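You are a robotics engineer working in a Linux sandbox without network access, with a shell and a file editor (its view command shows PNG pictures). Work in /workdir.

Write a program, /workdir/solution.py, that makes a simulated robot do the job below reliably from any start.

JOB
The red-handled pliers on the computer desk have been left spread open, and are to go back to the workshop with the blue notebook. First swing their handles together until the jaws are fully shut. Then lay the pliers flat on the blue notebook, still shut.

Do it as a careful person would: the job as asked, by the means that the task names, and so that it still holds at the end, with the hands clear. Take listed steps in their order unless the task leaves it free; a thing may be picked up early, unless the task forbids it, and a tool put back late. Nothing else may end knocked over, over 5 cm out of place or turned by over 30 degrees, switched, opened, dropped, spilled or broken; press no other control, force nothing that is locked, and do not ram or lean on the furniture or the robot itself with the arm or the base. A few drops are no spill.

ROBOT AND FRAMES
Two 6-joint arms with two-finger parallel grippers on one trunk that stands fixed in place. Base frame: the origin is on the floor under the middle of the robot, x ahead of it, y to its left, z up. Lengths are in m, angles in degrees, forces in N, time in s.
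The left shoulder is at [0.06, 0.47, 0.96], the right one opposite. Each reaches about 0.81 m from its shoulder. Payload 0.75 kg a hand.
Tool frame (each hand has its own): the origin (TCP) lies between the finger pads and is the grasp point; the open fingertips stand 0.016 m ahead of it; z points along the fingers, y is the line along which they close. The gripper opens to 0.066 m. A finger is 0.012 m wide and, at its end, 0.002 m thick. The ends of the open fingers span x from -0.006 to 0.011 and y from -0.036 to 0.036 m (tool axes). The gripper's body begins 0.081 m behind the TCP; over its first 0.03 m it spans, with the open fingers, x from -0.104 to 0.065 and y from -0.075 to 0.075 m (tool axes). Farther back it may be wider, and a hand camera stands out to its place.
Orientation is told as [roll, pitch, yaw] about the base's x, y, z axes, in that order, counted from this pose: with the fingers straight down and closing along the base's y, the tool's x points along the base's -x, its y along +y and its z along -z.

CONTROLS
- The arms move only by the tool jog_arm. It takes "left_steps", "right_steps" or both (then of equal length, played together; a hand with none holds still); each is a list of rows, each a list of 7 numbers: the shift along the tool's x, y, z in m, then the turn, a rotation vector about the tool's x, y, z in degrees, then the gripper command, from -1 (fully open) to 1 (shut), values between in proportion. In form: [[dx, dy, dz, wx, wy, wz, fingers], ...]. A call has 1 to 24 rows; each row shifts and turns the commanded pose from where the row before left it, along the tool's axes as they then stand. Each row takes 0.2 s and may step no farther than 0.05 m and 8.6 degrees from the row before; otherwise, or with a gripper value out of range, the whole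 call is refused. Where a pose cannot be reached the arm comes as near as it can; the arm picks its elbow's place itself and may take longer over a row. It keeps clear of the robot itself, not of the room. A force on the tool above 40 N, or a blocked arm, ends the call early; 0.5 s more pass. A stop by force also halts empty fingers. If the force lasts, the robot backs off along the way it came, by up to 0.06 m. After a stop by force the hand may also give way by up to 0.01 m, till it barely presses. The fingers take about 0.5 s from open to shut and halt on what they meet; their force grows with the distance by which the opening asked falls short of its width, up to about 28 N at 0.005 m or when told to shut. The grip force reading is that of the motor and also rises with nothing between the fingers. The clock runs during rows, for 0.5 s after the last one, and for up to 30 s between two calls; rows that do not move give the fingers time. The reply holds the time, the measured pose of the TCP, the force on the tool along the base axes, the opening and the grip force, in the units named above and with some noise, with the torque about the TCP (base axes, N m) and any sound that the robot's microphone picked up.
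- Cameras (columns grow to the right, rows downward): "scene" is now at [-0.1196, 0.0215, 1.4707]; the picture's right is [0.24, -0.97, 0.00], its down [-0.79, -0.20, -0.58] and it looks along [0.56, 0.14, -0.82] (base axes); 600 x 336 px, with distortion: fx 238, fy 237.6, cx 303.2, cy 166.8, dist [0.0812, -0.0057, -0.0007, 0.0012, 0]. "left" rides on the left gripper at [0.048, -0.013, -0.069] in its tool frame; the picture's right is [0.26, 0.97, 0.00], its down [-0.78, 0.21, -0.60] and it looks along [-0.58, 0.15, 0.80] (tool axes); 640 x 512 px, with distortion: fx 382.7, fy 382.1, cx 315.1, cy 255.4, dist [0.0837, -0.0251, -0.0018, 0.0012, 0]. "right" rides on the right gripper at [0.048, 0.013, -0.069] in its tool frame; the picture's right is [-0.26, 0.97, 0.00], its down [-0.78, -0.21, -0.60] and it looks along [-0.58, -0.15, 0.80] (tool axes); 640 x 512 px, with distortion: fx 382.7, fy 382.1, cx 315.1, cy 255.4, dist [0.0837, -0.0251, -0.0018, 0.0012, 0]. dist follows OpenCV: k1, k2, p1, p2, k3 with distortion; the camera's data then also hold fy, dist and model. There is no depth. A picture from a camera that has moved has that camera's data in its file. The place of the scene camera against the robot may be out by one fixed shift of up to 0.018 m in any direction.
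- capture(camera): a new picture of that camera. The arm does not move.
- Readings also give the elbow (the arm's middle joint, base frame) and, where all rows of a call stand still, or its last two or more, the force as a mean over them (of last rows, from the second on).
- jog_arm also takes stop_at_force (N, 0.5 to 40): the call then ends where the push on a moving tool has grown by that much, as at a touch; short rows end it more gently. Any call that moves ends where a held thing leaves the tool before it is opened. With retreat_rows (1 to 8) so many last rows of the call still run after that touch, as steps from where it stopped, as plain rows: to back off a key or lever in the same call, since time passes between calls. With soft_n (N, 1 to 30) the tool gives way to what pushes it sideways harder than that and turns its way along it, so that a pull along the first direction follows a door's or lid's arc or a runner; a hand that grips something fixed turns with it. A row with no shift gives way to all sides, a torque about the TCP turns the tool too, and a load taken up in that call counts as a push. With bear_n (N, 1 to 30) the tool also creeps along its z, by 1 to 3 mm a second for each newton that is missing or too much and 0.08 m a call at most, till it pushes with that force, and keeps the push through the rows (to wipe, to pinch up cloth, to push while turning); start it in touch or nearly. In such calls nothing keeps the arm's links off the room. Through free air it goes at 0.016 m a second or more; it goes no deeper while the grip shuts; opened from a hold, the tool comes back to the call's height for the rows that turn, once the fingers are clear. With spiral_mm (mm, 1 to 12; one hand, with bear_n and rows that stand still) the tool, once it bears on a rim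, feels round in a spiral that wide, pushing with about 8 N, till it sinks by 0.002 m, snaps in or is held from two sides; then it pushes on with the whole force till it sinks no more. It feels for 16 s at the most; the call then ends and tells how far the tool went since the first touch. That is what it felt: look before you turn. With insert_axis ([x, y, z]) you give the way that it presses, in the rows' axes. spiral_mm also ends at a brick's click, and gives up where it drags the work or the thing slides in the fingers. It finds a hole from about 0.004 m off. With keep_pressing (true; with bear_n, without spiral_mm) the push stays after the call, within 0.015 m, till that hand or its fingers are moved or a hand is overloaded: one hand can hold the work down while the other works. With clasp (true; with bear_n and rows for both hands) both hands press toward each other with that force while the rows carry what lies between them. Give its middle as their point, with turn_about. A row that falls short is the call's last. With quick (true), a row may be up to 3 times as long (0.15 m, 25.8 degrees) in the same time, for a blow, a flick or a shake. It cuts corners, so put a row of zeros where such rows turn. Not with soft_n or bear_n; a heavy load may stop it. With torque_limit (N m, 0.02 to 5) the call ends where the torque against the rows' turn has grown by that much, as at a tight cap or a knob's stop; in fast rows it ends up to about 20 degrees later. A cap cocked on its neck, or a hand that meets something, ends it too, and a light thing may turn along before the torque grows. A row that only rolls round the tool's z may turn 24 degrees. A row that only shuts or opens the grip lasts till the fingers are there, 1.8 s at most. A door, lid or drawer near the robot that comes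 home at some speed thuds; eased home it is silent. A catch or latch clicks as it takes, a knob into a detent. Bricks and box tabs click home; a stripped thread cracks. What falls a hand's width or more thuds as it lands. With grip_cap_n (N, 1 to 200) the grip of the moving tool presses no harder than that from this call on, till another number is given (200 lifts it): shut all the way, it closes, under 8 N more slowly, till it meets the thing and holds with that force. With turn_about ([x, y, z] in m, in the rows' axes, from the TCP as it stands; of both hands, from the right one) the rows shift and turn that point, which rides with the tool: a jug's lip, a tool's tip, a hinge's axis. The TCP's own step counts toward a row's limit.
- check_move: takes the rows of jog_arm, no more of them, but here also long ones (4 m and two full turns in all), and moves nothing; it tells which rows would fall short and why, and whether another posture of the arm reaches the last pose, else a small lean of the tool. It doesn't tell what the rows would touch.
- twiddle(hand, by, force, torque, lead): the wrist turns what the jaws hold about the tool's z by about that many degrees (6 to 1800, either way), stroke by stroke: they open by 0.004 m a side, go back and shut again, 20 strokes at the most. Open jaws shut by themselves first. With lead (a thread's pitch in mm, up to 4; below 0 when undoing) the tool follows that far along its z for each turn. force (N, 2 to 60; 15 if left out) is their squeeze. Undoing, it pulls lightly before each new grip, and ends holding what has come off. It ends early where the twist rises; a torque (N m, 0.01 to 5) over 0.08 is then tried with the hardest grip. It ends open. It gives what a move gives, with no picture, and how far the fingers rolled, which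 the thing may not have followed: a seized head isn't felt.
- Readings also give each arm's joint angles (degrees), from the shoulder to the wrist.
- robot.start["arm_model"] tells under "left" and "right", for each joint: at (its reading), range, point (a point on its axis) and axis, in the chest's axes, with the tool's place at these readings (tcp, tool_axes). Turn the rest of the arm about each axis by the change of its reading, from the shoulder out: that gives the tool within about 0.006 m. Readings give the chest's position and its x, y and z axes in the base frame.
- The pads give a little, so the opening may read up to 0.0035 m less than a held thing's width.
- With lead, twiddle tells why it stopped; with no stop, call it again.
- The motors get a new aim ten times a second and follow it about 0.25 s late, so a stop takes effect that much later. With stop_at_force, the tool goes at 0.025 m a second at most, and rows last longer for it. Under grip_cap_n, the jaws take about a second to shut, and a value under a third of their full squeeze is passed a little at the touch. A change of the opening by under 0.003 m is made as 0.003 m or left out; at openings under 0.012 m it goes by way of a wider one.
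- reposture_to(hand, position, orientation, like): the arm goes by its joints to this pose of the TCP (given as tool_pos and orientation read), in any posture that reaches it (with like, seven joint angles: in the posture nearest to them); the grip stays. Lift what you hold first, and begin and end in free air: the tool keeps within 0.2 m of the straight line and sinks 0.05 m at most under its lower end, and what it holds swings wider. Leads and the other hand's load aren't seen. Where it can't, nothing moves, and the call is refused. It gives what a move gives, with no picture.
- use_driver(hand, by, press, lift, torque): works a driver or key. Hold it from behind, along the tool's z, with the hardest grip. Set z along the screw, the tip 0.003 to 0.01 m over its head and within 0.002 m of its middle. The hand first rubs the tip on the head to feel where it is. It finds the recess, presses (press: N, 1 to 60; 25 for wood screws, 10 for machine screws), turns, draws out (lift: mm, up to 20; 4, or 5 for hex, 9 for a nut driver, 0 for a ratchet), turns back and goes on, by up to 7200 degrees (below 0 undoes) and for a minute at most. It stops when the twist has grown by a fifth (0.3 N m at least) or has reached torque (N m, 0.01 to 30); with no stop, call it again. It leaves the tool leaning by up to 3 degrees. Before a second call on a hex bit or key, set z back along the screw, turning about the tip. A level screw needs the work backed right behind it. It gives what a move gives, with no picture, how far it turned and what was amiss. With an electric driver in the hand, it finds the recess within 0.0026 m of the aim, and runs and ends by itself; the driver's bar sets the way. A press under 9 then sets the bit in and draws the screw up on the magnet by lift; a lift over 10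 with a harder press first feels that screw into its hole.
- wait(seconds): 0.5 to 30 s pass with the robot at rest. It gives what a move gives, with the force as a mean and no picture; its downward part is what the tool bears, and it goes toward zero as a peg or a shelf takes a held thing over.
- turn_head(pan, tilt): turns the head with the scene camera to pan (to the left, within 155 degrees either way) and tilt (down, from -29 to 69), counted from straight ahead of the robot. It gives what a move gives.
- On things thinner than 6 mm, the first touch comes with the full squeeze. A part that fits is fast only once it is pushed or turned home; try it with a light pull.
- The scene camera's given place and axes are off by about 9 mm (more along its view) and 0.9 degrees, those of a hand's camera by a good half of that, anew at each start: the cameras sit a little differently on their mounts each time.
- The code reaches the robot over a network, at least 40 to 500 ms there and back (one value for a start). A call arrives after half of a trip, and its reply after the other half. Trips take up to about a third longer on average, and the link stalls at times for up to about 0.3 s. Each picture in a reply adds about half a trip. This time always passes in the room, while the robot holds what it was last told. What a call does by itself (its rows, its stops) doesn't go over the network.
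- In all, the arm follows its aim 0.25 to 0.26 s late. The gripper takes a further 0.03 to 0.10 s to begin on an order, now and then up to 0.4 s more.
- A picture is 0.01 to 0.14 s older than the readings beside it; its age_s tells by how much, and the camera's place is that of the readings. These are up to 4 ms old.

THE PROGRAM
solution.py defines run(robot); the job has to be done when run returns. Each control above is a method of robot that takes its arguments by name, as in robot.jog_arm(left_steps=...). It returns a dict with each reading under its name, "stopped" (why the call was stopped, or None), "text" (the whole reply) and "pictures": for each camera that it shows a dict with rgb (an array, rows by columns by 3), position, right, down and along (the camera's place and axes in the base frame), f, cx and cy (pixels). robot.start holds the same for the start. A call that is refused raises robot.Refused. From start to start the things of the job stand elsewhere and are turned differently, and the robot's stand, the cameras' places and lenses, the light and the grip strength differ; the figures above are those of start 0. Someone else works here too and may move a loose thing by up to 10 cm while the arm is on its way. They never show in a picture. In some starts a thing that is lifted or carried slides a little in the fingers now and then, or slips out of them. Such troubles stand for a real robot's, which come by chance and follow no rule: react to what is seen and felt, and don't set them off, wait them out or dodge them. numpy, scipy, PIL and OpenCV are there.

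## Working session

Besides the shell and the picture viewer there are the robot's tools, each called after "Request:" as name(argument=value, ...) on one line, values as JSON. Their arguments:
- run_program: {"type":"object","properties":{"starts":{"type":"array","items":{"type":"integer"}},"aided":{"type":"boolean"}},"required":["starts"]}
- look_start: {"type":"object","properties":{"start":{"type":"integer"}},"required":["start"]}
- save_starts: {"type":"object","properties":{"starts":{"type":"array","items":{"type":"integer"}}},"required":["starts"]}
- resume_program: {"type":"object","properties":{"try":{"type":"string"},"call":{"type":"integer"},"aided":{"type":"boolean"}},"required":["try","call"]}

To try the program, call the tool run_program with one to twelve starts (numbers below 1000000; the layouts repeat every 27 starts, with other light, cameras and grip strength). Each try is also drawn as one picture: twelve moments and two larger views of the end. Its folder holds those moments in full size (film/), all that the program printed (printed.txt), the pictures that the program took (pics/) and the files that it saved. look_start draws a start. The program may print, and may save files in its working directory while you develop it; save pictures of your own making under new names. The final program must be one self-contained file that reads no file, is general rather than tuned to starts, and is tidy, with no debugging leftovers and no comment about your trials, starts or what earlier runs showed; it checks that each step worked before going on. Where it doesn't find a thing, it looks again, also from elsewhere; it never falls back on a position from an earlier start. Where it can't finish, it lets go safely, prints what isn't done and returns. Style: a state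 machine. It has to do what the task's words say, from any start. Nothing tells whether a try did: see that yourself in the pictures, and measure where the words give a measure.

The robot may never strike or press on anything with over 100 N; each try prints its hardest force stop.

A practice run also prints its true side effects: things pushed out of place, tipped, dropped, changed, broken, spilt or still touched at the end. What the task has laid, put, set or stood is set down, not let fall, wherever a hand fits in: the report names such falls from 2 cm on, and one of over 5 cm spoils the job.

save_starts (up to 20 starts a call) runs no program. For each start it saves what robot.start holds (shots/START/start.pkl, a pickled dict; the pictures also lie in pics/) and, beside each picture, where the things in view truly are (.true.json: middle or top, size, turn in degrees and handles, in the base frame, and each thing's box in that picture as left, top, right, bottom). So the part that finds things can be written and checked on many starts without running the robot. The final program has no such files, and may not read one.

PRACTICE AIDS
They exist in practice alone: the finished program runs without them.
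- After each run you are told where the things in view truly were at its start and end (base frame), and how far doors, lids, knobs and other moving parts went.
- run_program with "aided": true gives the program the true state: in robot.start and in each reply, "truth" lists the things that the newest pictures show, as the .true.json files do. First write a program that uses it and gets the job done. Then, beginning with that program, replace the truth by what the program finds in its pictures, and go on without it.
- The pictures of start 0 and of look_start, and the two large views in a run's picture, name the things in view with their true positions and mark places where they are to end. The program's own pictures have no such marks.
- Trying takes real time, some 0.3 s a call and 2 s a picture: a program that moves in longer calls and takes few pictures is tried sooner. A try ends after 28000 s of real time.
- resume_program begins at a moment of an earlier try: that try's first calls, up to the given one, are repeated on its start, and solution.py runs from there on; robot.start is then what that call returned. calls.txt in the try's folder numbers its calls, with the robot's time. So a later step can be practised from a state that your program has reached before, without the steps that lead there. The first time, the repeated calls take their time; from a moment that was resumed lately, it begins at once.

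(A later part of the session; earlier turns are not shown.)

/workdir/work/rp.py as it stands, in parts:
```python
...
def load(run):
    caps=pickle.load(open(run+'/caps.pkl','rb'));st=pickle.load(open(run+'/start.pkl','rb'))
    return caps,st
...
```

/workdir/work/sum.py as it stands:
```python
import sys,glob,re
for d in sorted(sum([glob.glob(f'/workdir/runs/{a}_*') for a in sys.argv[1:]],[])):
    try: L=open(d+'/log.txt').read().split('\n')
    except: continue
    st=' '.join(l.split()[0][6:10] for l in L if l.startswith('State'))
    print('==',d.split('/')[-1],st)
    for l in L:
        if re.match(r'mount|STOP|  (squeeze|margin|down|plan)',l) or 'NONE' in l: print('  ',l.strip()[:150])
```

Request:
run_program(starts=[20,21,22,23,24,25,26,27], aided=true)

```text
start 20: the program ran to its end; ended at 92 s after 53 calls; force stops 0; side effects: none; picture: runs/013_start20/film.png
truly, at the start (base frame, m): pliers' moving handle middle [0.41, -0.116, 0.762], turned to 24.9 degrees (shut 0.0, open 25.0); pliers middle [0.335, -0.114, 0.764], turned 90.0 degrees; notebook middle [0.553, -0.125, 0.756], turned 0.0 degrees; loose cable tie middle [0.388, -0.025, 0.754]; loose cable tie middle [0.378, -0.078, 0.754]; computer mouse middle [0.25, -0.21, 0.77], turned 0.0 degrees; mouse mat middle [0.309, -0.13, 0.751], turned 0.0 degrees; keyboard enter key middle [0.324, 0.211, 0.774], slid to -0.0 (shut 0.0, open 0.003); loose data lead middle [0.408, 0.184, 0.778]; computer monitor plug middle [0.775, -0.15, 0.87], turned -90.0 degrees; video plug middle [0.453, 0.187, 0.758], turned -30.0 degrees; computer keyboard middle [0.313, 0.263, 0.765], turned -92.0 degrees; monitor power button middle [0.651, -0.02, 0.809], slid to -0.0 (shut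 0.0, open 0.003); steel coupon middle [0.463, -0.769, 0.805], turned -85.0 degrees; computer monitor cord middle [0.732, -0.053, 0.778]; steel coupon middle [0.421, -0.769, 0.805], turned -87.0 degrees
truly, at the end (base frame, m): pliers' moving handle middle [0.521, -0.102, 0.772], turned to -0.0 degrees (shut 0.0, open 25.0); pliers middle [0.575, -0.122, 0.772], turned -90.0 degrees; notebook middle [0.553, -0.125, 0.756], turned 0.0 degrees; computer monitor plug middle [0.775, -0.15, 0.87], turned -90.0 degrees; monitor power button middle [0.651, -0.02, 0.809], slid to -0.0 (shut 0.0, open 0.003); loose cable tie middle [0.378, -0.078, 0.754]; computer monitor cord middle [0.732, -0.053, 0.778]; loose cable tie middle [0.388, -0.025, 0.754]; mouse mat middle [0.309, -0.13, 0.751], turned 0.0 degrees; keyboard enter key middle [0.324, 0.211, 0.774], slid to -0.0 (shut 0.0, open 0.003); computer keyboard middle [0.313, 0.263, 0.765], turned -92.0 degrees; loose data lead middle [0.408, 0.184, 0.778]; computer mouse middle [0.25, -0.21, 0.77], turned 0.0 degrees; keyboard F3 key middle [0.395, 0.402, 0.777], slid to -0.0 (shut 0.0, open 0.003); video plug middle [0.453, 0.187, 0.758], turned -30.0 degrees; keyboard F2 key middle [0.395, 0.422, 0.777], slid to -0.0 (shut 0.0, open 0.003)
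truly, parts that move: pliers' moving handle turns from 0 (shut) to 25 (open) degrees: 24.9 at the start, 0 to 24.9 on the way, -0 at the end; keyboard enter key slides from 0 (shut) to 3 (open) mm: -0 at the start, -0 to -0 on the way, -0 at the end; monitor power button slides from 0 (shut) to 3 (open) mm: -0 at the start, -0 to -0 on the way, -0 at the end; keyboard F3 key slides from 0 (shut) to 3 (open) mm: -0 at the start, -0 to -0 on the way, -0 at the end; keyboard F2 key slides from 0 (shut) to 3 (open) mm: -0 at the start, -0 to -0 on the way, -0 at the end; keyboard F1 key slides from 0 (shut) to 3 (open) mm: -0 at the start, -0 to -0 on the way, -0 at the end; keyboard escape key slides from 0 (shut) to 3 (open) mm: -0 at the start, -0 to -0 on the way, -0 at the end

start 21: the program ran to its end; ended at 106 s after 52 calls; force stops 0; side effects: none; picture: runs/013_start21/film.png
truly, at the start (base frame, m): pliers' moving handle middle [0.41, -0.116, 0.762], turned to 24.9 degrees (shut 0.0, open 25.0); pliers middle [0.335, -0.114, 0.764], turned 90.0 degrees; notebook middle [0.553, -0.125, 0.756], turned 0.0 degrees; loose cable tie middle [0.388, -0.025, 0.754]; loose cable tie middle [0.378, -0.078, 0.754]; loose data lead middle [0.408, 0.184, 0.778]; mouse mat middle [0.309, -0.13, 0.751], turned 0.0 degrees; keyboard enter key middle [0.324, 0.211, 0.774], slid to -0.0 (shut 0.0, open 0.003); video plug middle [0.453, 0.187, 0.758], turned -30.0 degrees; computer mouse middle [0.25, -0.21, 0.77], turned 0.0 degrees; computer keyboard middle [0.313, 0.263, 0.765], turned -92.0 degrees; monitor power button middle [0.651, -0.02, 0.809], slid to -0.0 (shut 0.0, open 0.003); computer monitor middle [0.659, 0.215, 0.932],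 turned -90.0 degrees; steel coupon middle [0.421, -0.769, 0.805], turned -87.0 degrees; steel coupon middle [0.463, -0.769, 0.805], turned -85.0 degrees; steel coupon middle [0.377, -0.768, 0.805], turned -92.0 degrees
truly, at the end (base frame, m): pliers' moving handle middle [0.531, -0.102, 0.772], turned to 0.0 degrees (shut 0.0, open 25.0); pliers middle [0.586, -0.118, 0.772], turned -87.0 degrees; notebook middle [0.553, -0.125, 0.756], turned 0.0 degrees; computer monitor plug middle [0.775, -0.15, 0.87], turned -90.0 degrees; monitor power button middle [0.651, -0.02, 0.809], slid to -0.0 (shut 0.0, open 0.003); computer monitor cord middle [0.732, -0.053, 0.778]; loose cable tie middle [0.377, -0.078, 0.754]; loose cable tie middle [0.388, -0.025, 0.754]; computer power button middle [0.354, 0.547, 1.085], slid to -0.0 (shut 0.0, open 0.003); keyboard enter key middle [0.324, 0.211, 0.774], slid to -0.0 (shut 0.0, open 0.003); mouse mat middle [0.309, -0.13, 0.751], turned 0.0 degrees; computer keyboard middle [0.313, 0.263, 0.765], turned -92.0 degrees; loose data lead middle [0.408, 0.184, 0.778]; computer mouse middle [0.25, -0.21, 0.77], turned 0.0 degrees; keyboard F3 key middle [0.395, 0.402, 0.777], slid to -0.0 (shut 0.0, open 0.003); keyboard F2 key middle [0.395, 0.422, 0.777], slid to -0.0 (shut 0.0, open 0.003)
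truly, parts that move: pliers' moving handle turns from 0 (shut) to 25 (open) degrees: 24.9 at the start, -0 to 24.9 on the way, 0 at the end; keyboard enter key slides from 0 (shut) to 3 (open) mm: -0 at the start, -0 to -0 on the way, -0 at the end; monitor power button slides from 0 (shut) to 3 (open) mm: -0 at the start, -0 to -0 on the way, -0 at the end; computer power button slides from 0 (shut) to 3 (open) mm: -0 at the start, -0 to -0 on the way, -0 at the end; keyboard F3 key slides from 0 (shut) to 3 (open) mm: -0 at the start, -0 to -0 on the way, -0 at the end; keyboard F2 key slides from 0 (shut) to 3 (open) mm: -0 at the start, -0 to -0 on the way, -0 at the end; keyboard F1 key slides from 0 (shut) to 3 (open) mm: -0 at the start, -0 to -0 on the way, -0 at the end; keyboard escape key slides from 0 (shut) to 3 (open) mm: -0 at the start, -0 to -0 on the way, -0 at the end

start 22: the program ran to its end; ended at 139 s after 81 calls; force stops 0; side effects: none; picture: runs/013_start22/film.png
truly, at the start (base frame, m): pliers' moving handle middle [0.41, -0.116, 0.762], turned to 24.9 degrees (shut 0.0, open 25.0); pliers middle [0.335, -0.114, 0.764], turned 90.0 degrees; notebook middle [0.553, -0.125, 0.756], turned 0.0 degrees; loose cable tie middle [0.388, -0.025, 0.754]; loose cable tie middle [0.378, -0.078, 0.754]; loose data lead middle [0.408, 0.184, 0.778]; keyboard enter key middle [0.324, 0.211, 0.774], slid to -0.0 (shut 0.0, open 0.003); mouse mat middle [0.309, -0.13, 0.751], turned 0.0 degrees; computer mouse middle [0.25, -0.21, 0.77], turned 0.0 degrees; video plug middle [0.453, 0.187, 0.758], turned -30.0 degrees; computer keyboard middle [0.313, 0.263, 0.765], turned -92.0 degrees; monitor power button middle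 [0.651, -0.02, 0.809], slid to -0.0 (shut 0.0, open 0.003); computer monitor middle [0.659, 0.215, 0.932], turned -90.0 degrees; keyboard F3 key middle [0.395, 0.402, 0.777], slid to -0.0 (shut 0.0, open 0.003)
truly, at the end (base frame, m): pliers' moving handle middle [0.523, -0.1, 0.772], turned to -0.0 degrees (shut 0.0, open 25.0); pliers middle [0.576, -0.122, 0.772], turned -93.0 degrees; notebook middle [0.553, -0.125, 0.756], turned 0.0 degrees; computer monitor plug middle [0.775, -0.15, 0.87], turned -90.0 degrees; monitor power button middle [0.651, -0.02, 0.809], slid to -0.0 (shut 0.0, open 0.003); loose cable tie middle [0.378, -0.078, 0.754]; computer monitor cord middle [0.732, -0.053, 0.778]; loose cable tie middle [0.387, -0.025, 0.754]; mouse mat middle [0.309, -0.13, 0.751], turned 0.0 degrees; keyboard enter key middle [0.324, 0.211, 0.774], slid to -0.0 (shut 0.0, open 0.003); computer keyboard middle [0.313, 0.263, 0.765], turned -92.0 degrees; loose data lead middle [0.408, 0.184, 0.778]; computer mouse middle [0.25, -0.21, 0.77], turned 0.0 degrees; keyboard F3 key middle [0.395, 0.402, 0.777], slid to -0.0 (shut 0.0, open 0.003); keyboard F2 key middle [0.395, 0.422, 0.777], slid to -0.0 (shut 0.0, open 0.003); video plug middle [0.453, 0.187, 0.758], turned -30.0 degrees
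truly, parts that move: pliers' moving handle turns from 0 (shut) to 25 (open) degrees: 24.9 at the start, -0 to 24.9 on the way, -0 at the end; keyboard enter key slides from 0 (shut) to 3 (open) mm: -0 at the start, -0 to -0 on the way, -0 at the end; monitor power button slides from 0 (shut) to 3 (open) mm: -0 at the start, -0 to -0 on the way, -0 at the end; keyboard F3 key slides from 0 (shut) to 3 (open) mm: -0 at the start, -0 to -0 on the way, -0 at the end; keyboard F2 key slides from 0 (shut) to 3 (open) mm: -0 at the start, -0 to -0 on the way, -0 at the end; keyboard F1 key slides from 0 (shut) to 3 (open) mm: -0 at the start, -0 to -0 on the way, -0 at the end; keyboard escape key slides from 0 (shut) to 3 (open) mm: -0 at the start, -0 to -0 on the way, -0 at the end
SHUT: stopped in row 16 (right hand): the held thing left the tool; the commanded pose is now the measured one
LIFT: stopped in row 7 (right hand): the held thing left the tool; the commanded pose is now the measured one
LIFT: stopped in row 6 (right hand): the held thing left the tool; the commanded pose is now the measured one

start 23: the program ran to its end; ended at 120 s after 73 calls; force stops 0; side effects: none; picture: runs/013_start23/film.png
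truly, at the start (base frame, m): pliers' moving handle middle [0.41, -0.116, 0.762], turned to 24.9 degrees (shut 0.0, open 25.0); pliers middle [0.335, -0.114, 0.764], turned 90.0 degrees; notebook middle [0.553, -0.125, 0.756], turned 0.0 degrees; loose cable tie middle [0.388, -0.025, 0.754]; loose cable tie middle [0.378, -0.078, 0.754]; loose data lead middle [0.408, 0.184, 0.778]; keyboard enter key middle [0.324, 0.211, 0.774], slid to -0.0 (shut 0.0, open 0.003); mouse mat middle [0.309, -0.13, 0.751], turned 0.0 degrees; video plug middle [0.453, 0.187, 0.758], turned -30.0 degrees; computer keyboard middle [0.313, 0.263, 0.765], turned -92.0 degrees; computer mouse middle [0.25, -0.21, 0.77], turned 0.0 degrees; monitor power button middle [0.651, -0.02, 0.809], slid to -0.0 (shut 0.0, open 0.003); computer monitor middle [0.659, 0.215, 0.932], turned -90.0 degrees; computer monitor plug middle [0.775, -0.15, 0.87], turned -90.0 degrees; keyboard F3 key middle [0.395, 0.402, 0.777], slid to -0.0 (shut 0.0, open 0.003); computer monitor cord middle [0.732, -0.053, 0.778]
truly, at the end (base frame, m): pliers' moving handle middle [0.528, -0.104, 0.772], turned to 0.0 degrees (shut 0.0, open 25.0); pliers middle [0.583, -0.122, 0.772], turned -88.0 degrees; notebook middle [0.553, -0.125, 0.756], turned 0.0 degrees; monitor power button middle [0.651, -0.02, 0.809], slid to -0.0 (shut 0.0, open 0.003); computer monitor cord middle [0.732, -0.053, 0.778]; loose cable tie middle [0.374, -0.077, 0.754]; loose cable tie middle [0.388, -0.025, 0.754]; mouse mat middle [0.309, -0.13, 0.751], turned 0.0 degrees; keyboard enter key middle [0.324, 0.211, 0.774], slid to -0.0 (shut 0.0, open 0.003); computer keyboard middle [0.313, 0.263, 0.765], turned -92.0 degrees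; loose data lead middle [0.408, 0.184, 0.778]; computer mouse middle [0.25, -0.21, 0.77], turned 0.0 degrees; keyboard F3 key middle [0.395, 0.402, 0.777], slid to -0.0 (shut 0.0, open 0.003); keyboard F2 key middle [0.395, 0.422, 0.777], slid to -0.0 (shut 0.0, open 0.003); video plug middle [0.453, 0.187, 0.758], turned -30.0 degrees; keyboard F1 key middle [0.396, 0.443, 0.777], slid to -0.0 (shut 0.0, open 0.003)
truly, parts that move: pliers' moving handle turns from 0 (shut) to 25 (open) degrees: 24.9 at the start, -0 to 24.9 on the way, 0 at the end; keyboard enter key slides from 0 (shut) to 3 (open) mm: -0 at the start, -0 to -0 on the way, -0 at the end; monitor power button slides from 0 (shut) to 3 (open) mm: -0 at the start, -0 to -0 on the way, -0 at the end; keyboard F3 key slides from 0 (shut) to 3 (open) mm: -0 at the start, -0 to -0 on the way, -0 at the end; keyboard F2 key slides from 0 (shut) to 3 (open) mm: -0 at the start, -0 to -0 on the way, -0 at the end; keyboard F1 key slides from 0 (shut) to 3 (open) mm: -0 at the start, -0 to -0 on the way, -0 at the end; keyboard escape key slides from 0 (shut) to 3 (open) mm: -0 at the start, -0 to -0 on the way, -0 at the end
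SHUT: stopped in row 16 (right hand): the held thing left the tool; the commanded pose is now the measured one
CARRY: stopped in row 5 (right hand): the held thing left the tool; the commanded pose is now the measured one

start 24: the program ran to its end; ended at 98 s after 51 calls; force stops 0; side effects: none; picture: runs/013_start24/film.png
truly, at the start (base frame, m): pliers' moving handle middle [0.41, -0.116, 0.762], turned to 24.9 degrees (shut 0.0, open 25.0); pliers middle [0.335, -0.114, 0.764], turned 90.0 degrees; notebook middle [0.553, -0.125, 0.756], turned 0.0 degrees; loose cable tie middle [0.388, -0.025, 0.754]; loose cable tie middle [0.378, -0.078, 0.754]; loose data lead middle [0.408, 0.184, 0.778]; keyboard enter key middle [0.324, 0.211, 0.774], slid to -0.0 (shut 0.0, open 0.003); mouse mat middle [0.309, -0.13, 0.751], turned 0.0 degrees; video plug middle [0.453, 0.187, 0.758], turned -30.0 degrees; computer keyboard middle [0.313, 0.263, 0.765], turned -92.0 degrees; computer mouse middle [0.25, -0.21, 0.77], turned 0.0 degrees; monitor power button middle [0.651, -0.02, 0.809], slid to -0.0 (shut 0.0, open 0.003); computer monitor middle [0.659, 0.215, 0.932], turned -90.0 degrees
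truly, at the end (base frame, m): pliers' moving handle middle [0.522, -0.098, 0.772], turned to 0.0 degrees (shut 0.0, open 25.0); pliers middle [0.575, -0.12, 0.772], turned -93.0 degrees; notebook middle [0.553, -0.125, 0.756], turned 0.0 degrees; monitor power button middle [0.651, -0.02, 0.809], slid to -0.0 (shut 0.0, open 0.003); loose cable tie middle [0.378, -0.078, 0.754]; computer monitor cord middle [0.732, -0.053, 0.778]; loose cable tie middle [0.388, -0.025, 0.754]; mouse mat middle [0.309, -0.13, 0.751], turned 0.0 degrees; keyboard enter key middle [0.324, 0.211, 0.774], slid to -0.0 (shut 0.0, open 0.003); computer keyboard middle [0.313, 0.263, 0.765], turned -92.0 degrees; computer mouse middle [0.25, -0.21, 0.77], turned 0.0 degrees; loose data lead middle [0.408, 0.184, 0.778]; keyboard F3 key middle [0.395, 0.402, 0.777], slid to -0.0 (shut 0.0, open 0.003); keyboard F2 key middle [0.395, 0.422, 0.777], slid to -0.0 (shut 0.0, open 0.003); video plug middle [0.453, 0.187, 0.758], turned -30.0 degrees; keyboard F1 key middle [0.396, 0.443, 0.777], slid to -0.0 (shut 0.0, open 0.003)
truly, parts that move: pliers' moving handle turns from 0 (shut) to 25 (open) degrees: 24.9 at the start, -0 to 24.9 on the way, 0 at the end; keyboard enter key slides from 0 (shut) to 3 (open) mm: -0 at the start, -0 to -0 on the way, -0 at the end; monitor power button slides from 0 (shut) to 3 (open) mm: -0 at the start, -0 to -0 on the way, -0 at the end; keyboard F3 key slides from 0 (shut) to 3 (open) mm: -0 at the start, -0 to -0 on the way, -0 at the end; keyboard F2 key slides from 0 (shut) to 3 (open) mm: -0 at the start, -0 to -0 on the way, -0 at the end; keyboard F1 key slides from 0 (shut) to 3 (open) mm: -0 at the start, -0 to -0 on the way, -0 at the end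; keyboard escape key slides from 0 (shut) to 3 (open) mm: -0 at the start, -0 to -0 on the way, -0 at the end

start 25: the program ran to its end; ended at 101 s after 51 calls; force stops 0; side effects: none; picture: runs/013_start25/film.png
truly, at the start (base frame, m): pliers' moving handle middle [0.41, -0.116, 0.762], turned to 24.9 degrees (shut 0.0, open 25.0); pliers middle [0.335, -0.114, 0.764], turned 90.0 degrees; notebook middle [0.553, -0.125, 0.756], turned 0.0 degrees; loose cable tie middle [0.248, -0.071, 0.754]; loose cable tie middle [0.388, -0.025, 0.754]; loose cable tie middle [0.378, -0.078, 0.754]; mouse mat middle [0.309, -0.13, 0.751], turned 0.0 degrees; computer mouse middle [0.25, -0.21, 0.77], turned 0.0 degrees; keyboard enter key middle [0.324, 0.211, 0.774], slid to -0.0 (shut 0.0, open 0.003); loose data lead middle [0.408, 0.184, 0.778]; video plug middle [0.453, 0.187, 0.758], turned -30.0 degrees; computer keyboard middle [0.313, 0.263, 0.765], turned -92.0 degrees; monitor power button middle [0.651, -0.02, 0.809], slid to -0.0 (shut 0.0, open 0.003)
truly, at the end (base frame, m): pliers' moving handle middle [0.528, -0.102, 0.772], turned to -0.0 degrees (shut 0.0, open 25.0); pliers middle [0.583, -0.119, 0.772], turned -88.0 degrees; notebook middle [0.553, -0.125, 0.756], turned 0.0 degrees; computer monitor plug middle [0.775, -0.15, 0.87], turned -90.0 degrees; monitor power button middle [0.651, -0.02, 0.809], slid to -0.0 (shut 0.0, open 0.003); computer monitor cord middle [0.732, -0.053, 0.778]; loose cable tie middle [0.377, -0.077, 0.754]; loose cable tie middle [0.388, -0.025, 0.754]; computer power button middle [0.354, 0.547, 1.085], slid to -0.0 (shut 0.0, open 0.003); mouse mat middle [0.309, -0.13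, 0.751], turned 0.0 degrees; keyboard enter key middle [0.324, 0.211, 0.774], slid to -0.0 (shut 0.0, open 0.003); computer keyboard middle [0.313, 0.263, 0.765], turned -92.0 degrees; loose data lead middle [0.408, 0.184, 0.778]; computer mouse middle [0.25, -0.21, 0.77], turned 0.0 degrees; keyboard F3 key middle [0.395, 0.402, 0.777], slid to -0.0 (shut 0.0, open 0.003); keyboard F2 key middle [0.395, 0.422, 0.777], slid to -0.0 (shut 0.0, open 0.003)
truly, parts that move: pliers' moving handle turns from 0 (shut) to 25 (open) degrees: 24.9 at the start, 0 to 24.9 on the way, -0 at the end; keyboard enter key slides from 0 (shut) to 3 (open) mm: -0 at the start, -0 to -0 on the way, -0 at the end; monitor power button slides from 0 (shut) to 3 (open) mm: -0 at the start, -0 to -0 on the way, -0 at the end; computer power button slides from 0 (shut) to 3 (open) mm: -0 at the start, -0 to -0 on the way, -0 at the end; keyboard F3 key slides from 0 (shut) to 3 (open) mm: -0 at the start, -0 to -0 on the way, -0 at the end; keyboard F2 key slides from 0 (shut) to 3 (open) mm: -0 at the start, -0 to -0 on the way, -0 at the end; keyboard F1 key slides from 0 (shut) to 3 (open) mm: -0 at the start, -0 to -0 on the way, -0 at the end
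SHUT: stopped in row 16 (right hand): the held thing left the tool; the commanded pose is now the measured one

start 26: the program ran to its end; ended at 76 s after 48 calls; force stops 0; side effects: none; picture: runs/013_start26/film.png
truly, at the start (base frame, m): pliers' moving handle middle [0.41, -0.116, 0.762], turned to 24.9 degrees (shut 0.0, open 25.0); pliers middle [0.335, -0.114, 0.764], turned 90.0 degrees; notebook middle [0.553, -0.125, 0.756], turned 0.0 degrees; computer mouse middle [0.25, -0.21, 0.77], turned 0.0 degrees; mouse mat middle [0.309, -0.13, 0.751], turned 0.0 degrees; loose cable tie middle [0.388, -0.025, 0.754]; loose cable tie middle [0.378, -0.078, 0.754]; keyboard enter key middle [0.324, 0.211, 0.774], slid to -0.0 (shut 0.0, open 0.003); loose data lead middle [0.408, 0.184, 0.778]; video plug middle [0.453, 0.187, 0.758], turned -30.0 degrees; computer keyboard middle [0.313, 0.263, 0.765], turned -92.0 degrees; monitor power button middle [0.651, -0.02, 0.809], slid to -0.0 (shut 0.0, open 0.003)
truly, at the end (base frame, m): pliers' moving handle middle [0.535, -0.105, 0.772], turned to -0.0 degrees (shut 0.0, open 25.0); pliers middle [0.59, -0.121, 0.772], turned -87.0 degrees; notebook middle [0.553, -0.125, 0.756], turned 0.0 degrees; computer monitor plug middle [0.775, -0.15, 0.87], turned -90.0 degrees; monitor power button middle [0.651, -0.02, 0.809], slid to -0.0 (shut 0.0, open 0.003); computer monitor cord middle [0.732, -0.053, 0.778]; loose cable tie middle [0.378, -0.078, 0.754]; computer power button middle [0.354, 0.547, 1.085], slid to -0.0 (shut 0.0, open 0.003); keyboard enter key middle [0.324, 0.211, 0.774], slid to -0.0 (shut 0.0, open 0.003); loose cable tie middle [0.388, -0.025,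 0.754]; computer keyboard middle [0.313, 0.263, 0.765], turned -92.0 degrees; mouse mat middle [0.309, -0.13, 0.751], turned 0.0 degrees; loose data lead middle [0.408, 0.184, 0.778]; keyboard F3 key middle [0.395, 0.402, 0.777], slid to -0.0 (shut 0.0, open 0.003); computer mouse middle [0.25, -0.21, 0.77], turned 0.0 degrees; keyboard F2 key middle [0.395, 0.422, 0.777], slid to -0.0 (shut 0.0, open 0.003)
truly, parts that move: pliers' moving handle turns from 0 (shut) to 25 (open) degrees: 24.9 at the start, -0 to 24.9 on the way, -0 at the end; keyboard enter key slides from 0 (shut) to 3 (open) mm: -0 at the start, -0 to -0 on the way, -0 at the end; monitor power button slides from 0 (shut) to 3 (open) mm: -0 at the start, -0 to -0 on the way, -0 at the end; computer power button slides from 0 (shut) to 3 (open) mm: -0 at the start, -0 to -0 on the way, -0 at the end; keyboard F3 key slides from 0 (shut) to 3 (open) mm: -0 at the start, -0 to -0 on the way, -0 at the end; keyboard F2 key slides from 0 (shut) to 3 (open) mm: -0 at the start, -0 to -0 on the way, -0 at the end; keyboard F1 key slides from 0 (shut) to 3 (open) mm: -0 at the start, -0 to -0 on the way, -0 at the end; keyboard escape key slides from 0 (shut) to 3 (open) mm: -0 at the start, -0 to -0 on the way, -0 at the end
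SHUT: stopped in row 16 (right hand): the held thing left the tool; the commanded pose is now the measured one

start 27: the program ran to its end; ended at 90 s after 55 calls; force stops 0; side effects: none; picture: runs/013_start27/film.png
truly, at the start (base frame, m): pliers' moving handle middle [0.46, -0.116, 0.762], turned to 24.9 degrees (shut 0.0, open 25.0); pliers middle [0.385, -0.114, 0.764], turned 90.0 degrees; notebook middle [0.629, -0.165, 0.756], turned -98.0 degrees; loose data lead middle [0.458, 0.184, 0.778]; loose cable tie middle [0.438, -0.025, 0.754]; keyboard enter key middle [0.374, 0.211, 0.774], slid to -0.0 (shut 0.0, open 0.003); loose cable tie middle [0.428, -0.078, 0.754]; video plug middle [0.503, 0.187, 0.758], turned -30.0 degrees; computer keyboard middle [0.363, 0.263, 0.765], turned -92.0 degrees; mouse mat middle [0.359, -0.13, 0.751], turned 0.0 degrees; computer mouse middle [0.3, -0.21, 0.77], turned 0.0 degrees; monitor power button middle [0.701, -0.02, 0.809], slid to -0.0 (shut 0.0, open 0.003); computer monitor middle [0.709, 0.215, 0.932], turned -90.0 degrees; keyboard F3 key middle [0.445, 0.402, 0.777], slid to -0.0 (shut 0.0, open 0.003); keyboard F2 key middle [0.445, 0.422, 0.777], slid to -0.0 (shut 0.0, open 0.003); keyboard F1 key middle [0.446, 0.443, 0.777], slid to -0.0 (shut 0.0, open 0.003)
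truly, at the end (base frame, m): pliers' moving handle middle [0.664, -0.141, 0.772], turned to -0.0 degrees (shut 0.0, open 25.0); pliers middle [0.636, -0.192, 0.772], turned 171.0 degrees; notebook middle [0.629, -0.165, 0.756], turned -98.0 degrees; loose cable tie middle [0.428, -0.078, 0.754]; monitor power button middle [0.701, -0.02, 0.809], slid to -0.0 (shut 0.0, open 0.003); loose cable tie middle [0.438, -0.025, 0.754]; mouse mat middle [0.359, -0.13, 0.751], turned 0.0 degrees; computer monitor plug middle [0.825, -0.15, 0.87], turned -90.0 degrees; computer mouse middle [0.3, -0.21, 0.77], turned 0.0 degrees; computer monitor cord middle [0.782, -0.053, 0.778]; keyboard enter key middle [0.374, 0.211, 0.774], slid to -0.0 (shut 0.0, open 0.003); computer keyboard middle [0.363, 0.263, 0.765], turned -92.0 degrees; loose data lead middle [0.458, 0.184, 0.778]; keyboard F3 key middle [0.445, 0.402, 0.777], slid to -0.0 (shut 0.0, open 0.003); keyboard F2 key middle [0.445, 0.422, 0.777], slid to -0.0 (shut 0.0, open 0.003); keyboard F1 key middle [0.446, 0.443, 0.777], slid to -0.0 (shut 0.0, open 0.003)
truly, parts that move: pliers' moving handle turns from 0 (shut) to 25 (open) degrees: 24.9 at the start, -0 to 24.9 on the way, -0 at the end; keyboard enter key slides from 0 (shut) to 3 (open) mm: -0 at the start, -0 to -0 on the way, -0 at the end; monitor power button slides from 0 (shut) to 3 (open) mm: -0 at the start, -0 to -0 on the way, -0 at the end; keyboard F3 key slides from 0 (shut) to 3 (open) mm: -0 at the start, -0 to -0 on the way, -0 at the end; keyboard F2 key slides from 0 (shut) to 3 (open) mm: -0 at the start, -0 to -0 on the way, -0 at the end; keyboard F1 key slides from 0 (shut) to 3 (open) mm: -0 at the start, -0 to -0 on the way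, -0 at the end; keyboard escape key slides from 0 (shut) to 3 (open) mm: -0 at the start, -0 to -0 on the way, -0 at the end; desk upper drawer slides from 0 (shut) to 362 (open) mm: 0 at the start, 0 to 0 on the way, 0 at the end
```

```bash
cd /workdir && python3 work/sum.py 013 | grep -v 'mount\|plan\|STOPPED'; grep -v '^   ' runs/013_start22/log.txt | cut -c1-200 | sed -n 12,60p
```

```text
== 013_start20 PREP SEAR SURV SHUT SURV GRAS LIFT CARR CARR LAY_ SURV
   squeeze -0.0175 0.0319 0.1 | T [0.365, -0.086, 0.762] [0.0, 0.0, 1.0] 0.0 102.0
   down 0.0224 | T [0.549, -0.157, 0.772] [-0.05, -0.04, 1.0] 0.0 -90.0
   margin 0.0097 0.63
== 013_start21 PREP SEAR SURV SHUT SURV GRAS LIFT CARR CARR LAY_ SURV
   squeeze -0.0176 0.0374 12.9 | T [0.361, -0.08, 0.764] [0.02, -0.02, 1.0] -0.0 102.0
   down 0.0205 | T [0.562, -0.157, 0.777] [-0.05, -0.04, 1.0] -0.0 -87.0
   margin 0.0099 0.62
== 013_start22 PREP SEAR SURV SHUT BACK SURV GRAS LIFT BACK SURV GRAS LIFT BACK SURV GRAS LIFT CARR CARR LAY_ SURV
   down 0.0196 | T [0.548, -0.157, 0.774] [-0.04, -0.09, 0.99] -0.0 -93.0
   margin 0.0075 0.66
== 013_start23 PREP SEAR SURV SHUT BACK SURV GRAS LIFT CARR BACK SURV GRAS LIFT CARR CARR LAY_ SURV
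   down 0.0273 | T [0.559, -0.158, 0.775] [-0.02, -0.05, 1.0] -0.0 -88.0
   margin 0.013 0.64
== 013_start24 PREP SEAR SURV SHUT SURV GRAS LIFT CARR CARR LAY_ SURV
   squeeze -0.0176 0.0327 0.0 | T [0.362, -0.087, 0.762] [0.0, -0.01, 1.0] -0.0 105.0
   down 0.0222 | T [0.548, -0.155, 0.772] [-0.03, -0.04, 1.0] -0.0 -93.0
   margin 0.0098 0.69
== 013_start25 PREP SEAR SURV SHUT BACK SURV GRAS LIFT CARR CARR LAY_ SURV
   down 0.0233 | T [0.559, -0.156, 0.771] [0.0, -0.04, 1.0] -0.0 -88.0
   margin 0.01 0.67
== 013_start26 PREP SEAR SURV SHUT BACK SURV GRAS LIFT CARR CARR LAY_ SURV
   down 0.0171 | T [0.566, -0.158, 0.772] [-0.01, -0.02, 1.0] -0.0 -87.0
   margin 0.0127 0.6
== 013_start27 PREP SEAR SURV SHUT SURV GRAS LIFT CARR CARR LAY_ SURV
   squeeze -0.0174 0.0322 0.1 | T [0.411, -0.084, 0.763] [0.01, -0.01, 1.0] -0.0 106.0
   down 0.0227 | T [0.605, -0.161, 0.773] [-0.04, -0.05, 1.0] -0.0 171.0
   margin 0.009 0.66
  track [ 0.359  -0.0728  0.7625] h104.2 z[-0.002 -0.004] s24.2 tool[14.7 -1.2 35.4] lean[-1.3  1.9 -0. ] | T [0.36, -0.078, 0.764] [0.02, -0.03, 1.0] 24.9 90.0
STOPPED stopped in row 16 (right hand): the held thing left the tool; the commanded pose is now the measured one
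State.BACK_OFF 23.7
State.SURVEY 29.4
  spot [ 0.365 -0.082  0.762] 105.0 0.98
  survey [ 0.3667 -0.0802  0.7616] h104.0 z[-0.015  0.02 ] s-0.0 tool[-53.2   8.2 133.8] lean[-1.5  1.9 -0. ] | T [0.362, -0.085, 0.763] [0.01, -0.01, 1.0] -0.0 103.0
  match [0.0106 0.0015 0.    ] 0.99 110.0
State.GRASP 31.9
  track [ 0.3635 -0.0762  0.7613] h104.9 z[-0.005 -0.013] s-0.0 tool[-22.2  -2.2  59.9] lean[-0.3  2.8  0. ] | T [0.362, -0.085, 0.763] [0.01, -0.01, 1.0] -0.0 103.0
  track [ 0.3622 -0.0753  0.763 ] h105.3 z[ 0.002 -0.002] s-0.3 tool[ 2.4  1.1 27.9] lean[-1.1  3.1  0. ] | T [0.362, -0.085, 0.763] [0.01, -0.01, 1.0] -0.0 103.0
  track [ 0.3625 -0.0753  0.7631] h105.3 z[-0.    -0.005] s-0.4 tool[ 1.8 -0.4 35.6] lean[-1.2  3.  -0. ] | T [0.362, -0.085, 0.763] [0.01, -0.01, 1.0] -0.0 103.0
  hold 0.0216 32.5 [ 0.3618 -0.0761  0.7634] h104.1 z[ 0.01  -0.008] s0.1 tool[ 1.3 -0.5 12. ] lean[-1.5  3.  -0. ] | T [0.362, -0.086, 0.763] [0.01, -0.01, 1.0] -0.0 102.0
State.LIFT 48.8
STOPPED stopped in row 7 (right hand): the held thing left the tool; the commanded pose is now the measured one
State.BACK_OFF 51.9
State.SURVEY 58.0
  spot [ 0.365 -0.077  0.772] 100.0 0.98
  survey [ 0.3656 -0.0812  0.7631] h101.3 z[-0.005  0.018] s-0.2 tool[-51.9   1.9 145. ] lean[-1.5  3.  -0. ] | T [0.364, -0.086, 0.762] [0.0, 0.0, 1.0] 0.0 101.0
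State.GRASP 60.1
  track [ 0.3647 -0.0786  0.7617] h102.3 z[-0.007  0.015] s-0.0 tool[-18.6   2.1  59.5] lean[-1.5  3.  -0. ] | T [0.364, -0.086, 0.762] [0.0, 0.0, 1.0] 0.0 101.0
  track [ 0.3639 -0.0766  0.7628] h102.7 z[-0.008  0.005] s-0.4 tool[ 3.3 -1.  33.6] lean[-1.5  3.  -0. ] | T [0.364, -0.086, 0.762] [0.0, 0.0, 1.0] 0.0 101.0
  hold 0.0216 32.2 [ 0.3627 -0.077   0.7631] h100.9 z[0.006 0.002] s0.1 tool[ 1.6 -0.4 10.4] lean[-1.5  3.  -0. ] | T [0.363, -0.087, 0.762] [0.0, -0.01, 1.0] -0.0 99.0
State.LIFT 74.2
STOPPED stopped in row 6 (right hand): the held thing left the tool; the commanded pose is now the measured one
State.BACK_OFF 77.0
State.SURVEY 83.2
  spot [ 0.364 -0.08   0.772] 100.0 1.0
  survey [ 0.364  -0.082   0.7623] h100.5 z[-0.006  0.018] s-0.2 tool[-52.3  -0.6 145.1] lean[-1.5  3.  -0. ] | T [0.362, -0.086, 0.762] [0.0, 0.0, 1.0] 0.0 100.0
State.GRASP 85.5
  track [ 0.3632 -0.0784  0.762 ] h101.5 z[-0.008  0.011] s-0.1 tool[-17.6   2.3  57.5] lean[-1.5  3.  -0. ] | T [0.362, -0.086, 0.762] [0.0, 0.0, 1.0] 0.0 100.0
  track [ 0.3623 -0.0768  0.7631] h101.8 z[-0.008  0.001] s-0.5 tool[ 2.2 -0.6 34. ] lean[-1.5  3.  -0. ] | T [0.362, -0.086, 0.762] [0.0, 0.0, 1.0] 0.0 100.0
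  hold 0.0216 32.8 [ 0.3613 -0.0781  0.7633] h100.5 z[ 0.001 -0.007] s0.1 tool[ 1.6 -0.3 11.3] lean[-1.5  3.  -0. ] | T [0.362, -0.088, 0.763] [0.0, -0.01, 1.0] -0.0 98.0
State.LIFT 101.5
  hold 0.0216 31.9 [ 0.3606 -0.0773  0.795 ] h100.7 z[0.002 0.033] s0.1 tool[ 1.8 -0.4 11. ] lean[-1.5  3.  -0. ] | T [0.361, -0.087, 0.794] [0.0, 0.03, 1.0] -0.0 98.0
State.CARRY 104.4
  plan [ 0.556 -0.149  0.795] 267.0 0.018 0.047
  hold 0.0216 32.5 [ 0.4855 -0.1267  0.7948] h-93.4 z[ 0.027 -0.029] s-0.1 tool[ 2.6  1.4 11. ] lean[-1.5  3.  -0. ] | T [0.489, -0.131, 0.796] [0.01, -0.1, 1.0] -0.0 -94.0
State.CARRY 112.8
  plan [ 0.556 -0.149  0.795] 267.0 0.018 0.05
  hold 0.0216 32.9 [ 0.5571 -0.1509  0.7919] h-92.2 z[ 0.014 -0.034] s-0.0 tool[ 2.4  1.4 11.1] lean[-1.5  3.  -0. ] | T [0.56, -0.155, 0.793] [-0.02, -0.1, 0.99] -0.0 -92.0
  match [-0.0024 -0.0015  0.    ] 0.99 -100.0
  notebook [ 0.551 -0.115  0.762] 90.0 0.576 (array([ 0.551, -0.115,  0.762]), 0.576)
State.LAY_DOWN 117.7
  plan [ 0.543 -0.152  0.795] 268.0 0.018 0.064
  down 0.0196 | T [0.548, -0.157, 0.774] [-0.04, -0.09, 0.99] -0.0 -93.0
State.SURVEY 136.5
  spot [ 0.548 -0.162  0.773] -95.0 0.93
  survey [ 0.5506 -0.1574  0.7662] h-93.1 z[0.025 0.039] s0.1 tool[-40.4  -7.  143.7] lean[-1.5  3.  -0. ] | T [0.549, -0.156, 0.772] [0.0, 0.0, 1.0] -0.0 -93.0
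  notebook [-0.027  0.009 -0.009] 4.0 0.66 None
```

```bash
cd /workdir && ls runs/013_start22; sed -n 1,200p runs/013_start22/calls.txt | cut -c1-220 | sed -n 26,50p; grep -n -B6 -A4 'STOPPED' runs/013_start22/log.txt | cut -c1-160 | sed -n 12,40p
```

```text
calls.txt
caps.pkl
film
film.png
log.txt
mount.pkl
moves.pkl
pics
printed.txt
solution.py
start.pkl
26 41.9 s jog_arm
27 44.2 s jog_arm
28 45.9 s jog_arm
29 48.8 s jog_arm
30 48.9 s capture
31 51.9 s jog_arm
32 53.8 s jog_arm
33 56.3 s jog_arm
34 58.0 s jog_arm
35 60.1 s jog_arm
36 60.2 s capture
37 62.9 s jog_arm
38 63.1 s capture
39 65.4 s jog_arm
40 65.6 s capture
41 67.5 s jog_arm
42 69.5 s jog_arm
43 71.2 s jog_arm
44 74.2 s jog_arm
45 74.4 s capture
46 77.0 s jog_arm
47 79.0 s jog_arm
48 81.5 s jog_arm
49 83.2 s jog_arm
50 85.5 s jog_arm
--
40-  track [ 0.3625 -0.0753  0.7631] h105.3 z[-0.    -0.005] s-0.4 tool[ 1.8 -0.4 35.6] lean[-1.2  3.  -0. ] | T [0.362, -0.085, 0.763] [0.01, -0.01, 1.0] -0.0 
41-   move [ 0.362 -0.074  0.775] off [-0.9  0.5  3.4] [ 0.2 -0.1 -0.3]
42-   move [ 0.362 -0.074  0.775] off [-0.5 -0.5  0.3] [-0.2  0.   0.1]
43-   fit [(17, 17), (12, 12), (5, 8)]
44-  hold 0.0216 32.5 [ 0.3618 -0.0761  0.7634] h104.1 z[ 0.01  -0.008] s0.1 tool[ 1.3 -0.5 12. ] lean[-1.5  3.  -0. ] | T [0.362, -0.086, 0.763] [0.01, -0.01, 
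45-State.LIFT 48.8
46:STOPPED stopped in row 7 (right hand): the held thing left the tool; the commanded pose is now the measured one
47-State.BACK_OFF 51.9
48-   move [ 0.358 -0.063  0.845] off [-1.3 -0.3 -3.9] [-0.3  0.4  0.1]
49-State.SURVEY 58.0
50-   move [ 0.351 -0.031  0.907] off [0.3 0.4 1.1] [-0.1  0.  -0.1]
--
60-  track [ 0.3639 -0.0766  0.7628] h102.7 z[-0.008  0.005] s-0.4 tool[ 3.3 -1.  33.6] lean[-1.5  3.  -0. ] | T [0.364, -0.086, 0.762] [0.0, 0.0, 1.0] 0.0 101.
61-   move [ 0.364 -0.075  0.775] off [ 0.9 -1.9  0.4] [-0.   0.  -0.1]
62-   move [ 0.364 -0.075  0.775] off [-1.  -0.5 -1.5] [-0.2  0.2 -0.3]
63-   fit [(16, 17), (12, 12), (5, 8)]
64-  hold 0.0216 32.2 [ 0.3627 -0.077   0.7631] h100.9 z[0.006 0.002] s0.1 tool[ 1.6 -0.4 10.4] lean[-1.5  3.  -0. ] | T [0.363, -0.087, 0.762] [0.0, -0.01, 1.0
65-State.LIFT 74.2
66:STOPPED stopped in row 6 (right hand): the held thing left the tool; the commanded pose is now the measured one
67-State.BACK_OFF 77.0
68-   move [ 0.361 -0.064  0.843] off [ 0.1 -0.6 -4. ] [-0.1  0.5 -0.1]
69-State.SURVEY 83.2
70-   move [ 0.355 -0.031  0.907] off [-0.5  0.5  0.3] [-0.1 -0.1 -0.1]
```

```bash
cd /workdir && grep -v '^   ' runs/010_start1/log.txt | cut -c1-190 | sed -n 1,22p; python3 - <<'E'
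import json,glob
for s in (0,1,9):
    T={}
    for f in glob.glob(f'/workdir/shots/{s}/pics/*.true.json'):
        J=json.load(open(f));J=J if isinstance(J,list) else J.get('things',J)
        for t in J:T[t['name']]=t
    for n in('computer keyboard','mouse mat','computer mouse','computer monitor','computer desk','desk'):
        if n in T: print(s,n,T[n]['centre'],T[n].get('size'),T[n].get('yaw'))
E
```

```text
State.PREPARE 0.0
mount [-0.0006 -0.0049  0.001 ] 0.97
State.SEARCH 5.9
  scene [ 0.362 -0.058  0.762] 105.00000000000001 0.98
  notebook [ 0.572 -0.163  0.762] 2.0 0.738 None
State.SURVEY 5.9
  survey 0.95 [ 0.363  -0.0626  0.7587] h103.6 z[-0.027 -0.062] s24.3 tool[-49.6  -1.4 138.3] lean[0. 0. 0.] | T [0.359, -0.078, 0.764] [0.02, -0.03, 1.0] 23.9 90.0
  match [-0.003 -0.012 -0.   ] 0.98 105.00000000000001
State.SHUT 11.0
  track [ 0.356  -0.0689  0.764 ] h104.2 z[ 0.001 -0.013] s23.7 tool[-6.9 -3.3 51.8] lean[-3.5  1.6  0. ] | T [0.359, -0.078, 0.764] [0.02, -0.03, 1.0] 23.9 90.0
  track [ 0.355  -0.0688  0.7645] h104.3 z[-0.001 -0.009] s23.3 tool[14.9 -1.2 33.1] lean[-4.3  1.5 -0. ] | T [0.359, -0.078, 0.764] [0.02, -0.03, 1.0] 23.9 90.0
  track [ 0.3542 -0.0683  0.7639] h104.3 z[0.002 0.001] s23.1 tool[15.9 -0.  11.1] lean[-4.8  1.5 -0. ] | T [0.359, -0.078, 0.764] [0.02, -0.03, 1.0] 23.9 90.0
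  residual [ 1.9  0.  -0.1]
  squeeze -0.0178 0.0324 0.0 | T [0.364, -0.088, 0.762] [0.0, -0.01, 1.0] 17.4 90.0
State.SURVEY 29.2
  survey 0.98 [ 0.3643 -0.0837  0.7636] h100.7 z[-0.023  0.038] s17.4 tool[-64.7   7.4 134.7] lean[-4.8  1.4 -0. ] | T [0.364, -0.088, 0.762] [0.0, -0.01, 1.0] 17.4 90.0
State.SHUT 31.6
  track [ 0.3591 -0.0782  0.7627] h101.4 z[-0.002 -0.007] s17.0 tool[-7.2 -2.2 54.7] lean[-2.6  2.8  0.1] | T [0.364, -0.088, 0.762] [0.0, -0.01, 1.0] 17.4 90.0
  track [ 0.3583 -0.0787  0.7629] h101.4 z[ 0.008 -0.005] s16.7 tool[16.7 -0.9 33.9] lean[-3.   2.9  0.1] | T [0.364, -0.088, 0.762] [0.0, -0.01, 1.0] 17.4 90.0
  track [ 0.3581 -0.0784  0.7624] h101.5 z[0.001 0.004] s16.7 tool[17.6 -0.8 11.6] lean[-3.3  2.4  0. ] | T [0.364, -0.088, 0.762] [0.0, -0.01, 1.0] 17.4 90.0
  residual [ 0.7  0.8 -0.5]
  squeeze -0.0207 0.0376 1.7 | T [0.367, -0.093, 0.762] [0.0, 0.0, 1.0] -0.0 95.0
0 computer keyboard [0.363, 0.263, 0.765] [0.486, 0.186, 0.031] -92.0
0 mouse mat [0.359, -0.13, 0.751] [0.21, 0.256, 0.003] 0.0
0 computer mouse [0.3, -0.21, 0.77] [0.102, 0.054, 0.035] 0.0
0 computer monitor [0.709, 0.215, 0.932] [0.54, 0.193, 0.365] -90.0
1 computer keyboard [0.313, 0.263, 0.765] [0.486, 0.186, 0.031] -92.0
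1 mouse mat [0.309, -0.13, 0.751] [0.21, 0.256, 0.003] 0.0
1 computer mouse [0.25, -0.21, 0.77] [0.102, 0.054, 0.035] 0.0
1 computer monitor [0.659, 0.215, 0.932] [0.54, 0.193, 0.365] -90.0
9 computer keyboard [0.313, 0.213, 0.765] [0.486, 0.186, 0.031] -92.0
9 mouse mat [0.309, -0.18, 0.751] [0.21, 0.256, 0.003] 0.0
9 computer mouse [0.25, -0.26, 0.77] [0.102, 0.054, 0.035] 0.0
9 computer monitor [0.659, 0.165, 0.932] [0.54, 0.193, 0.365] -90.0
```

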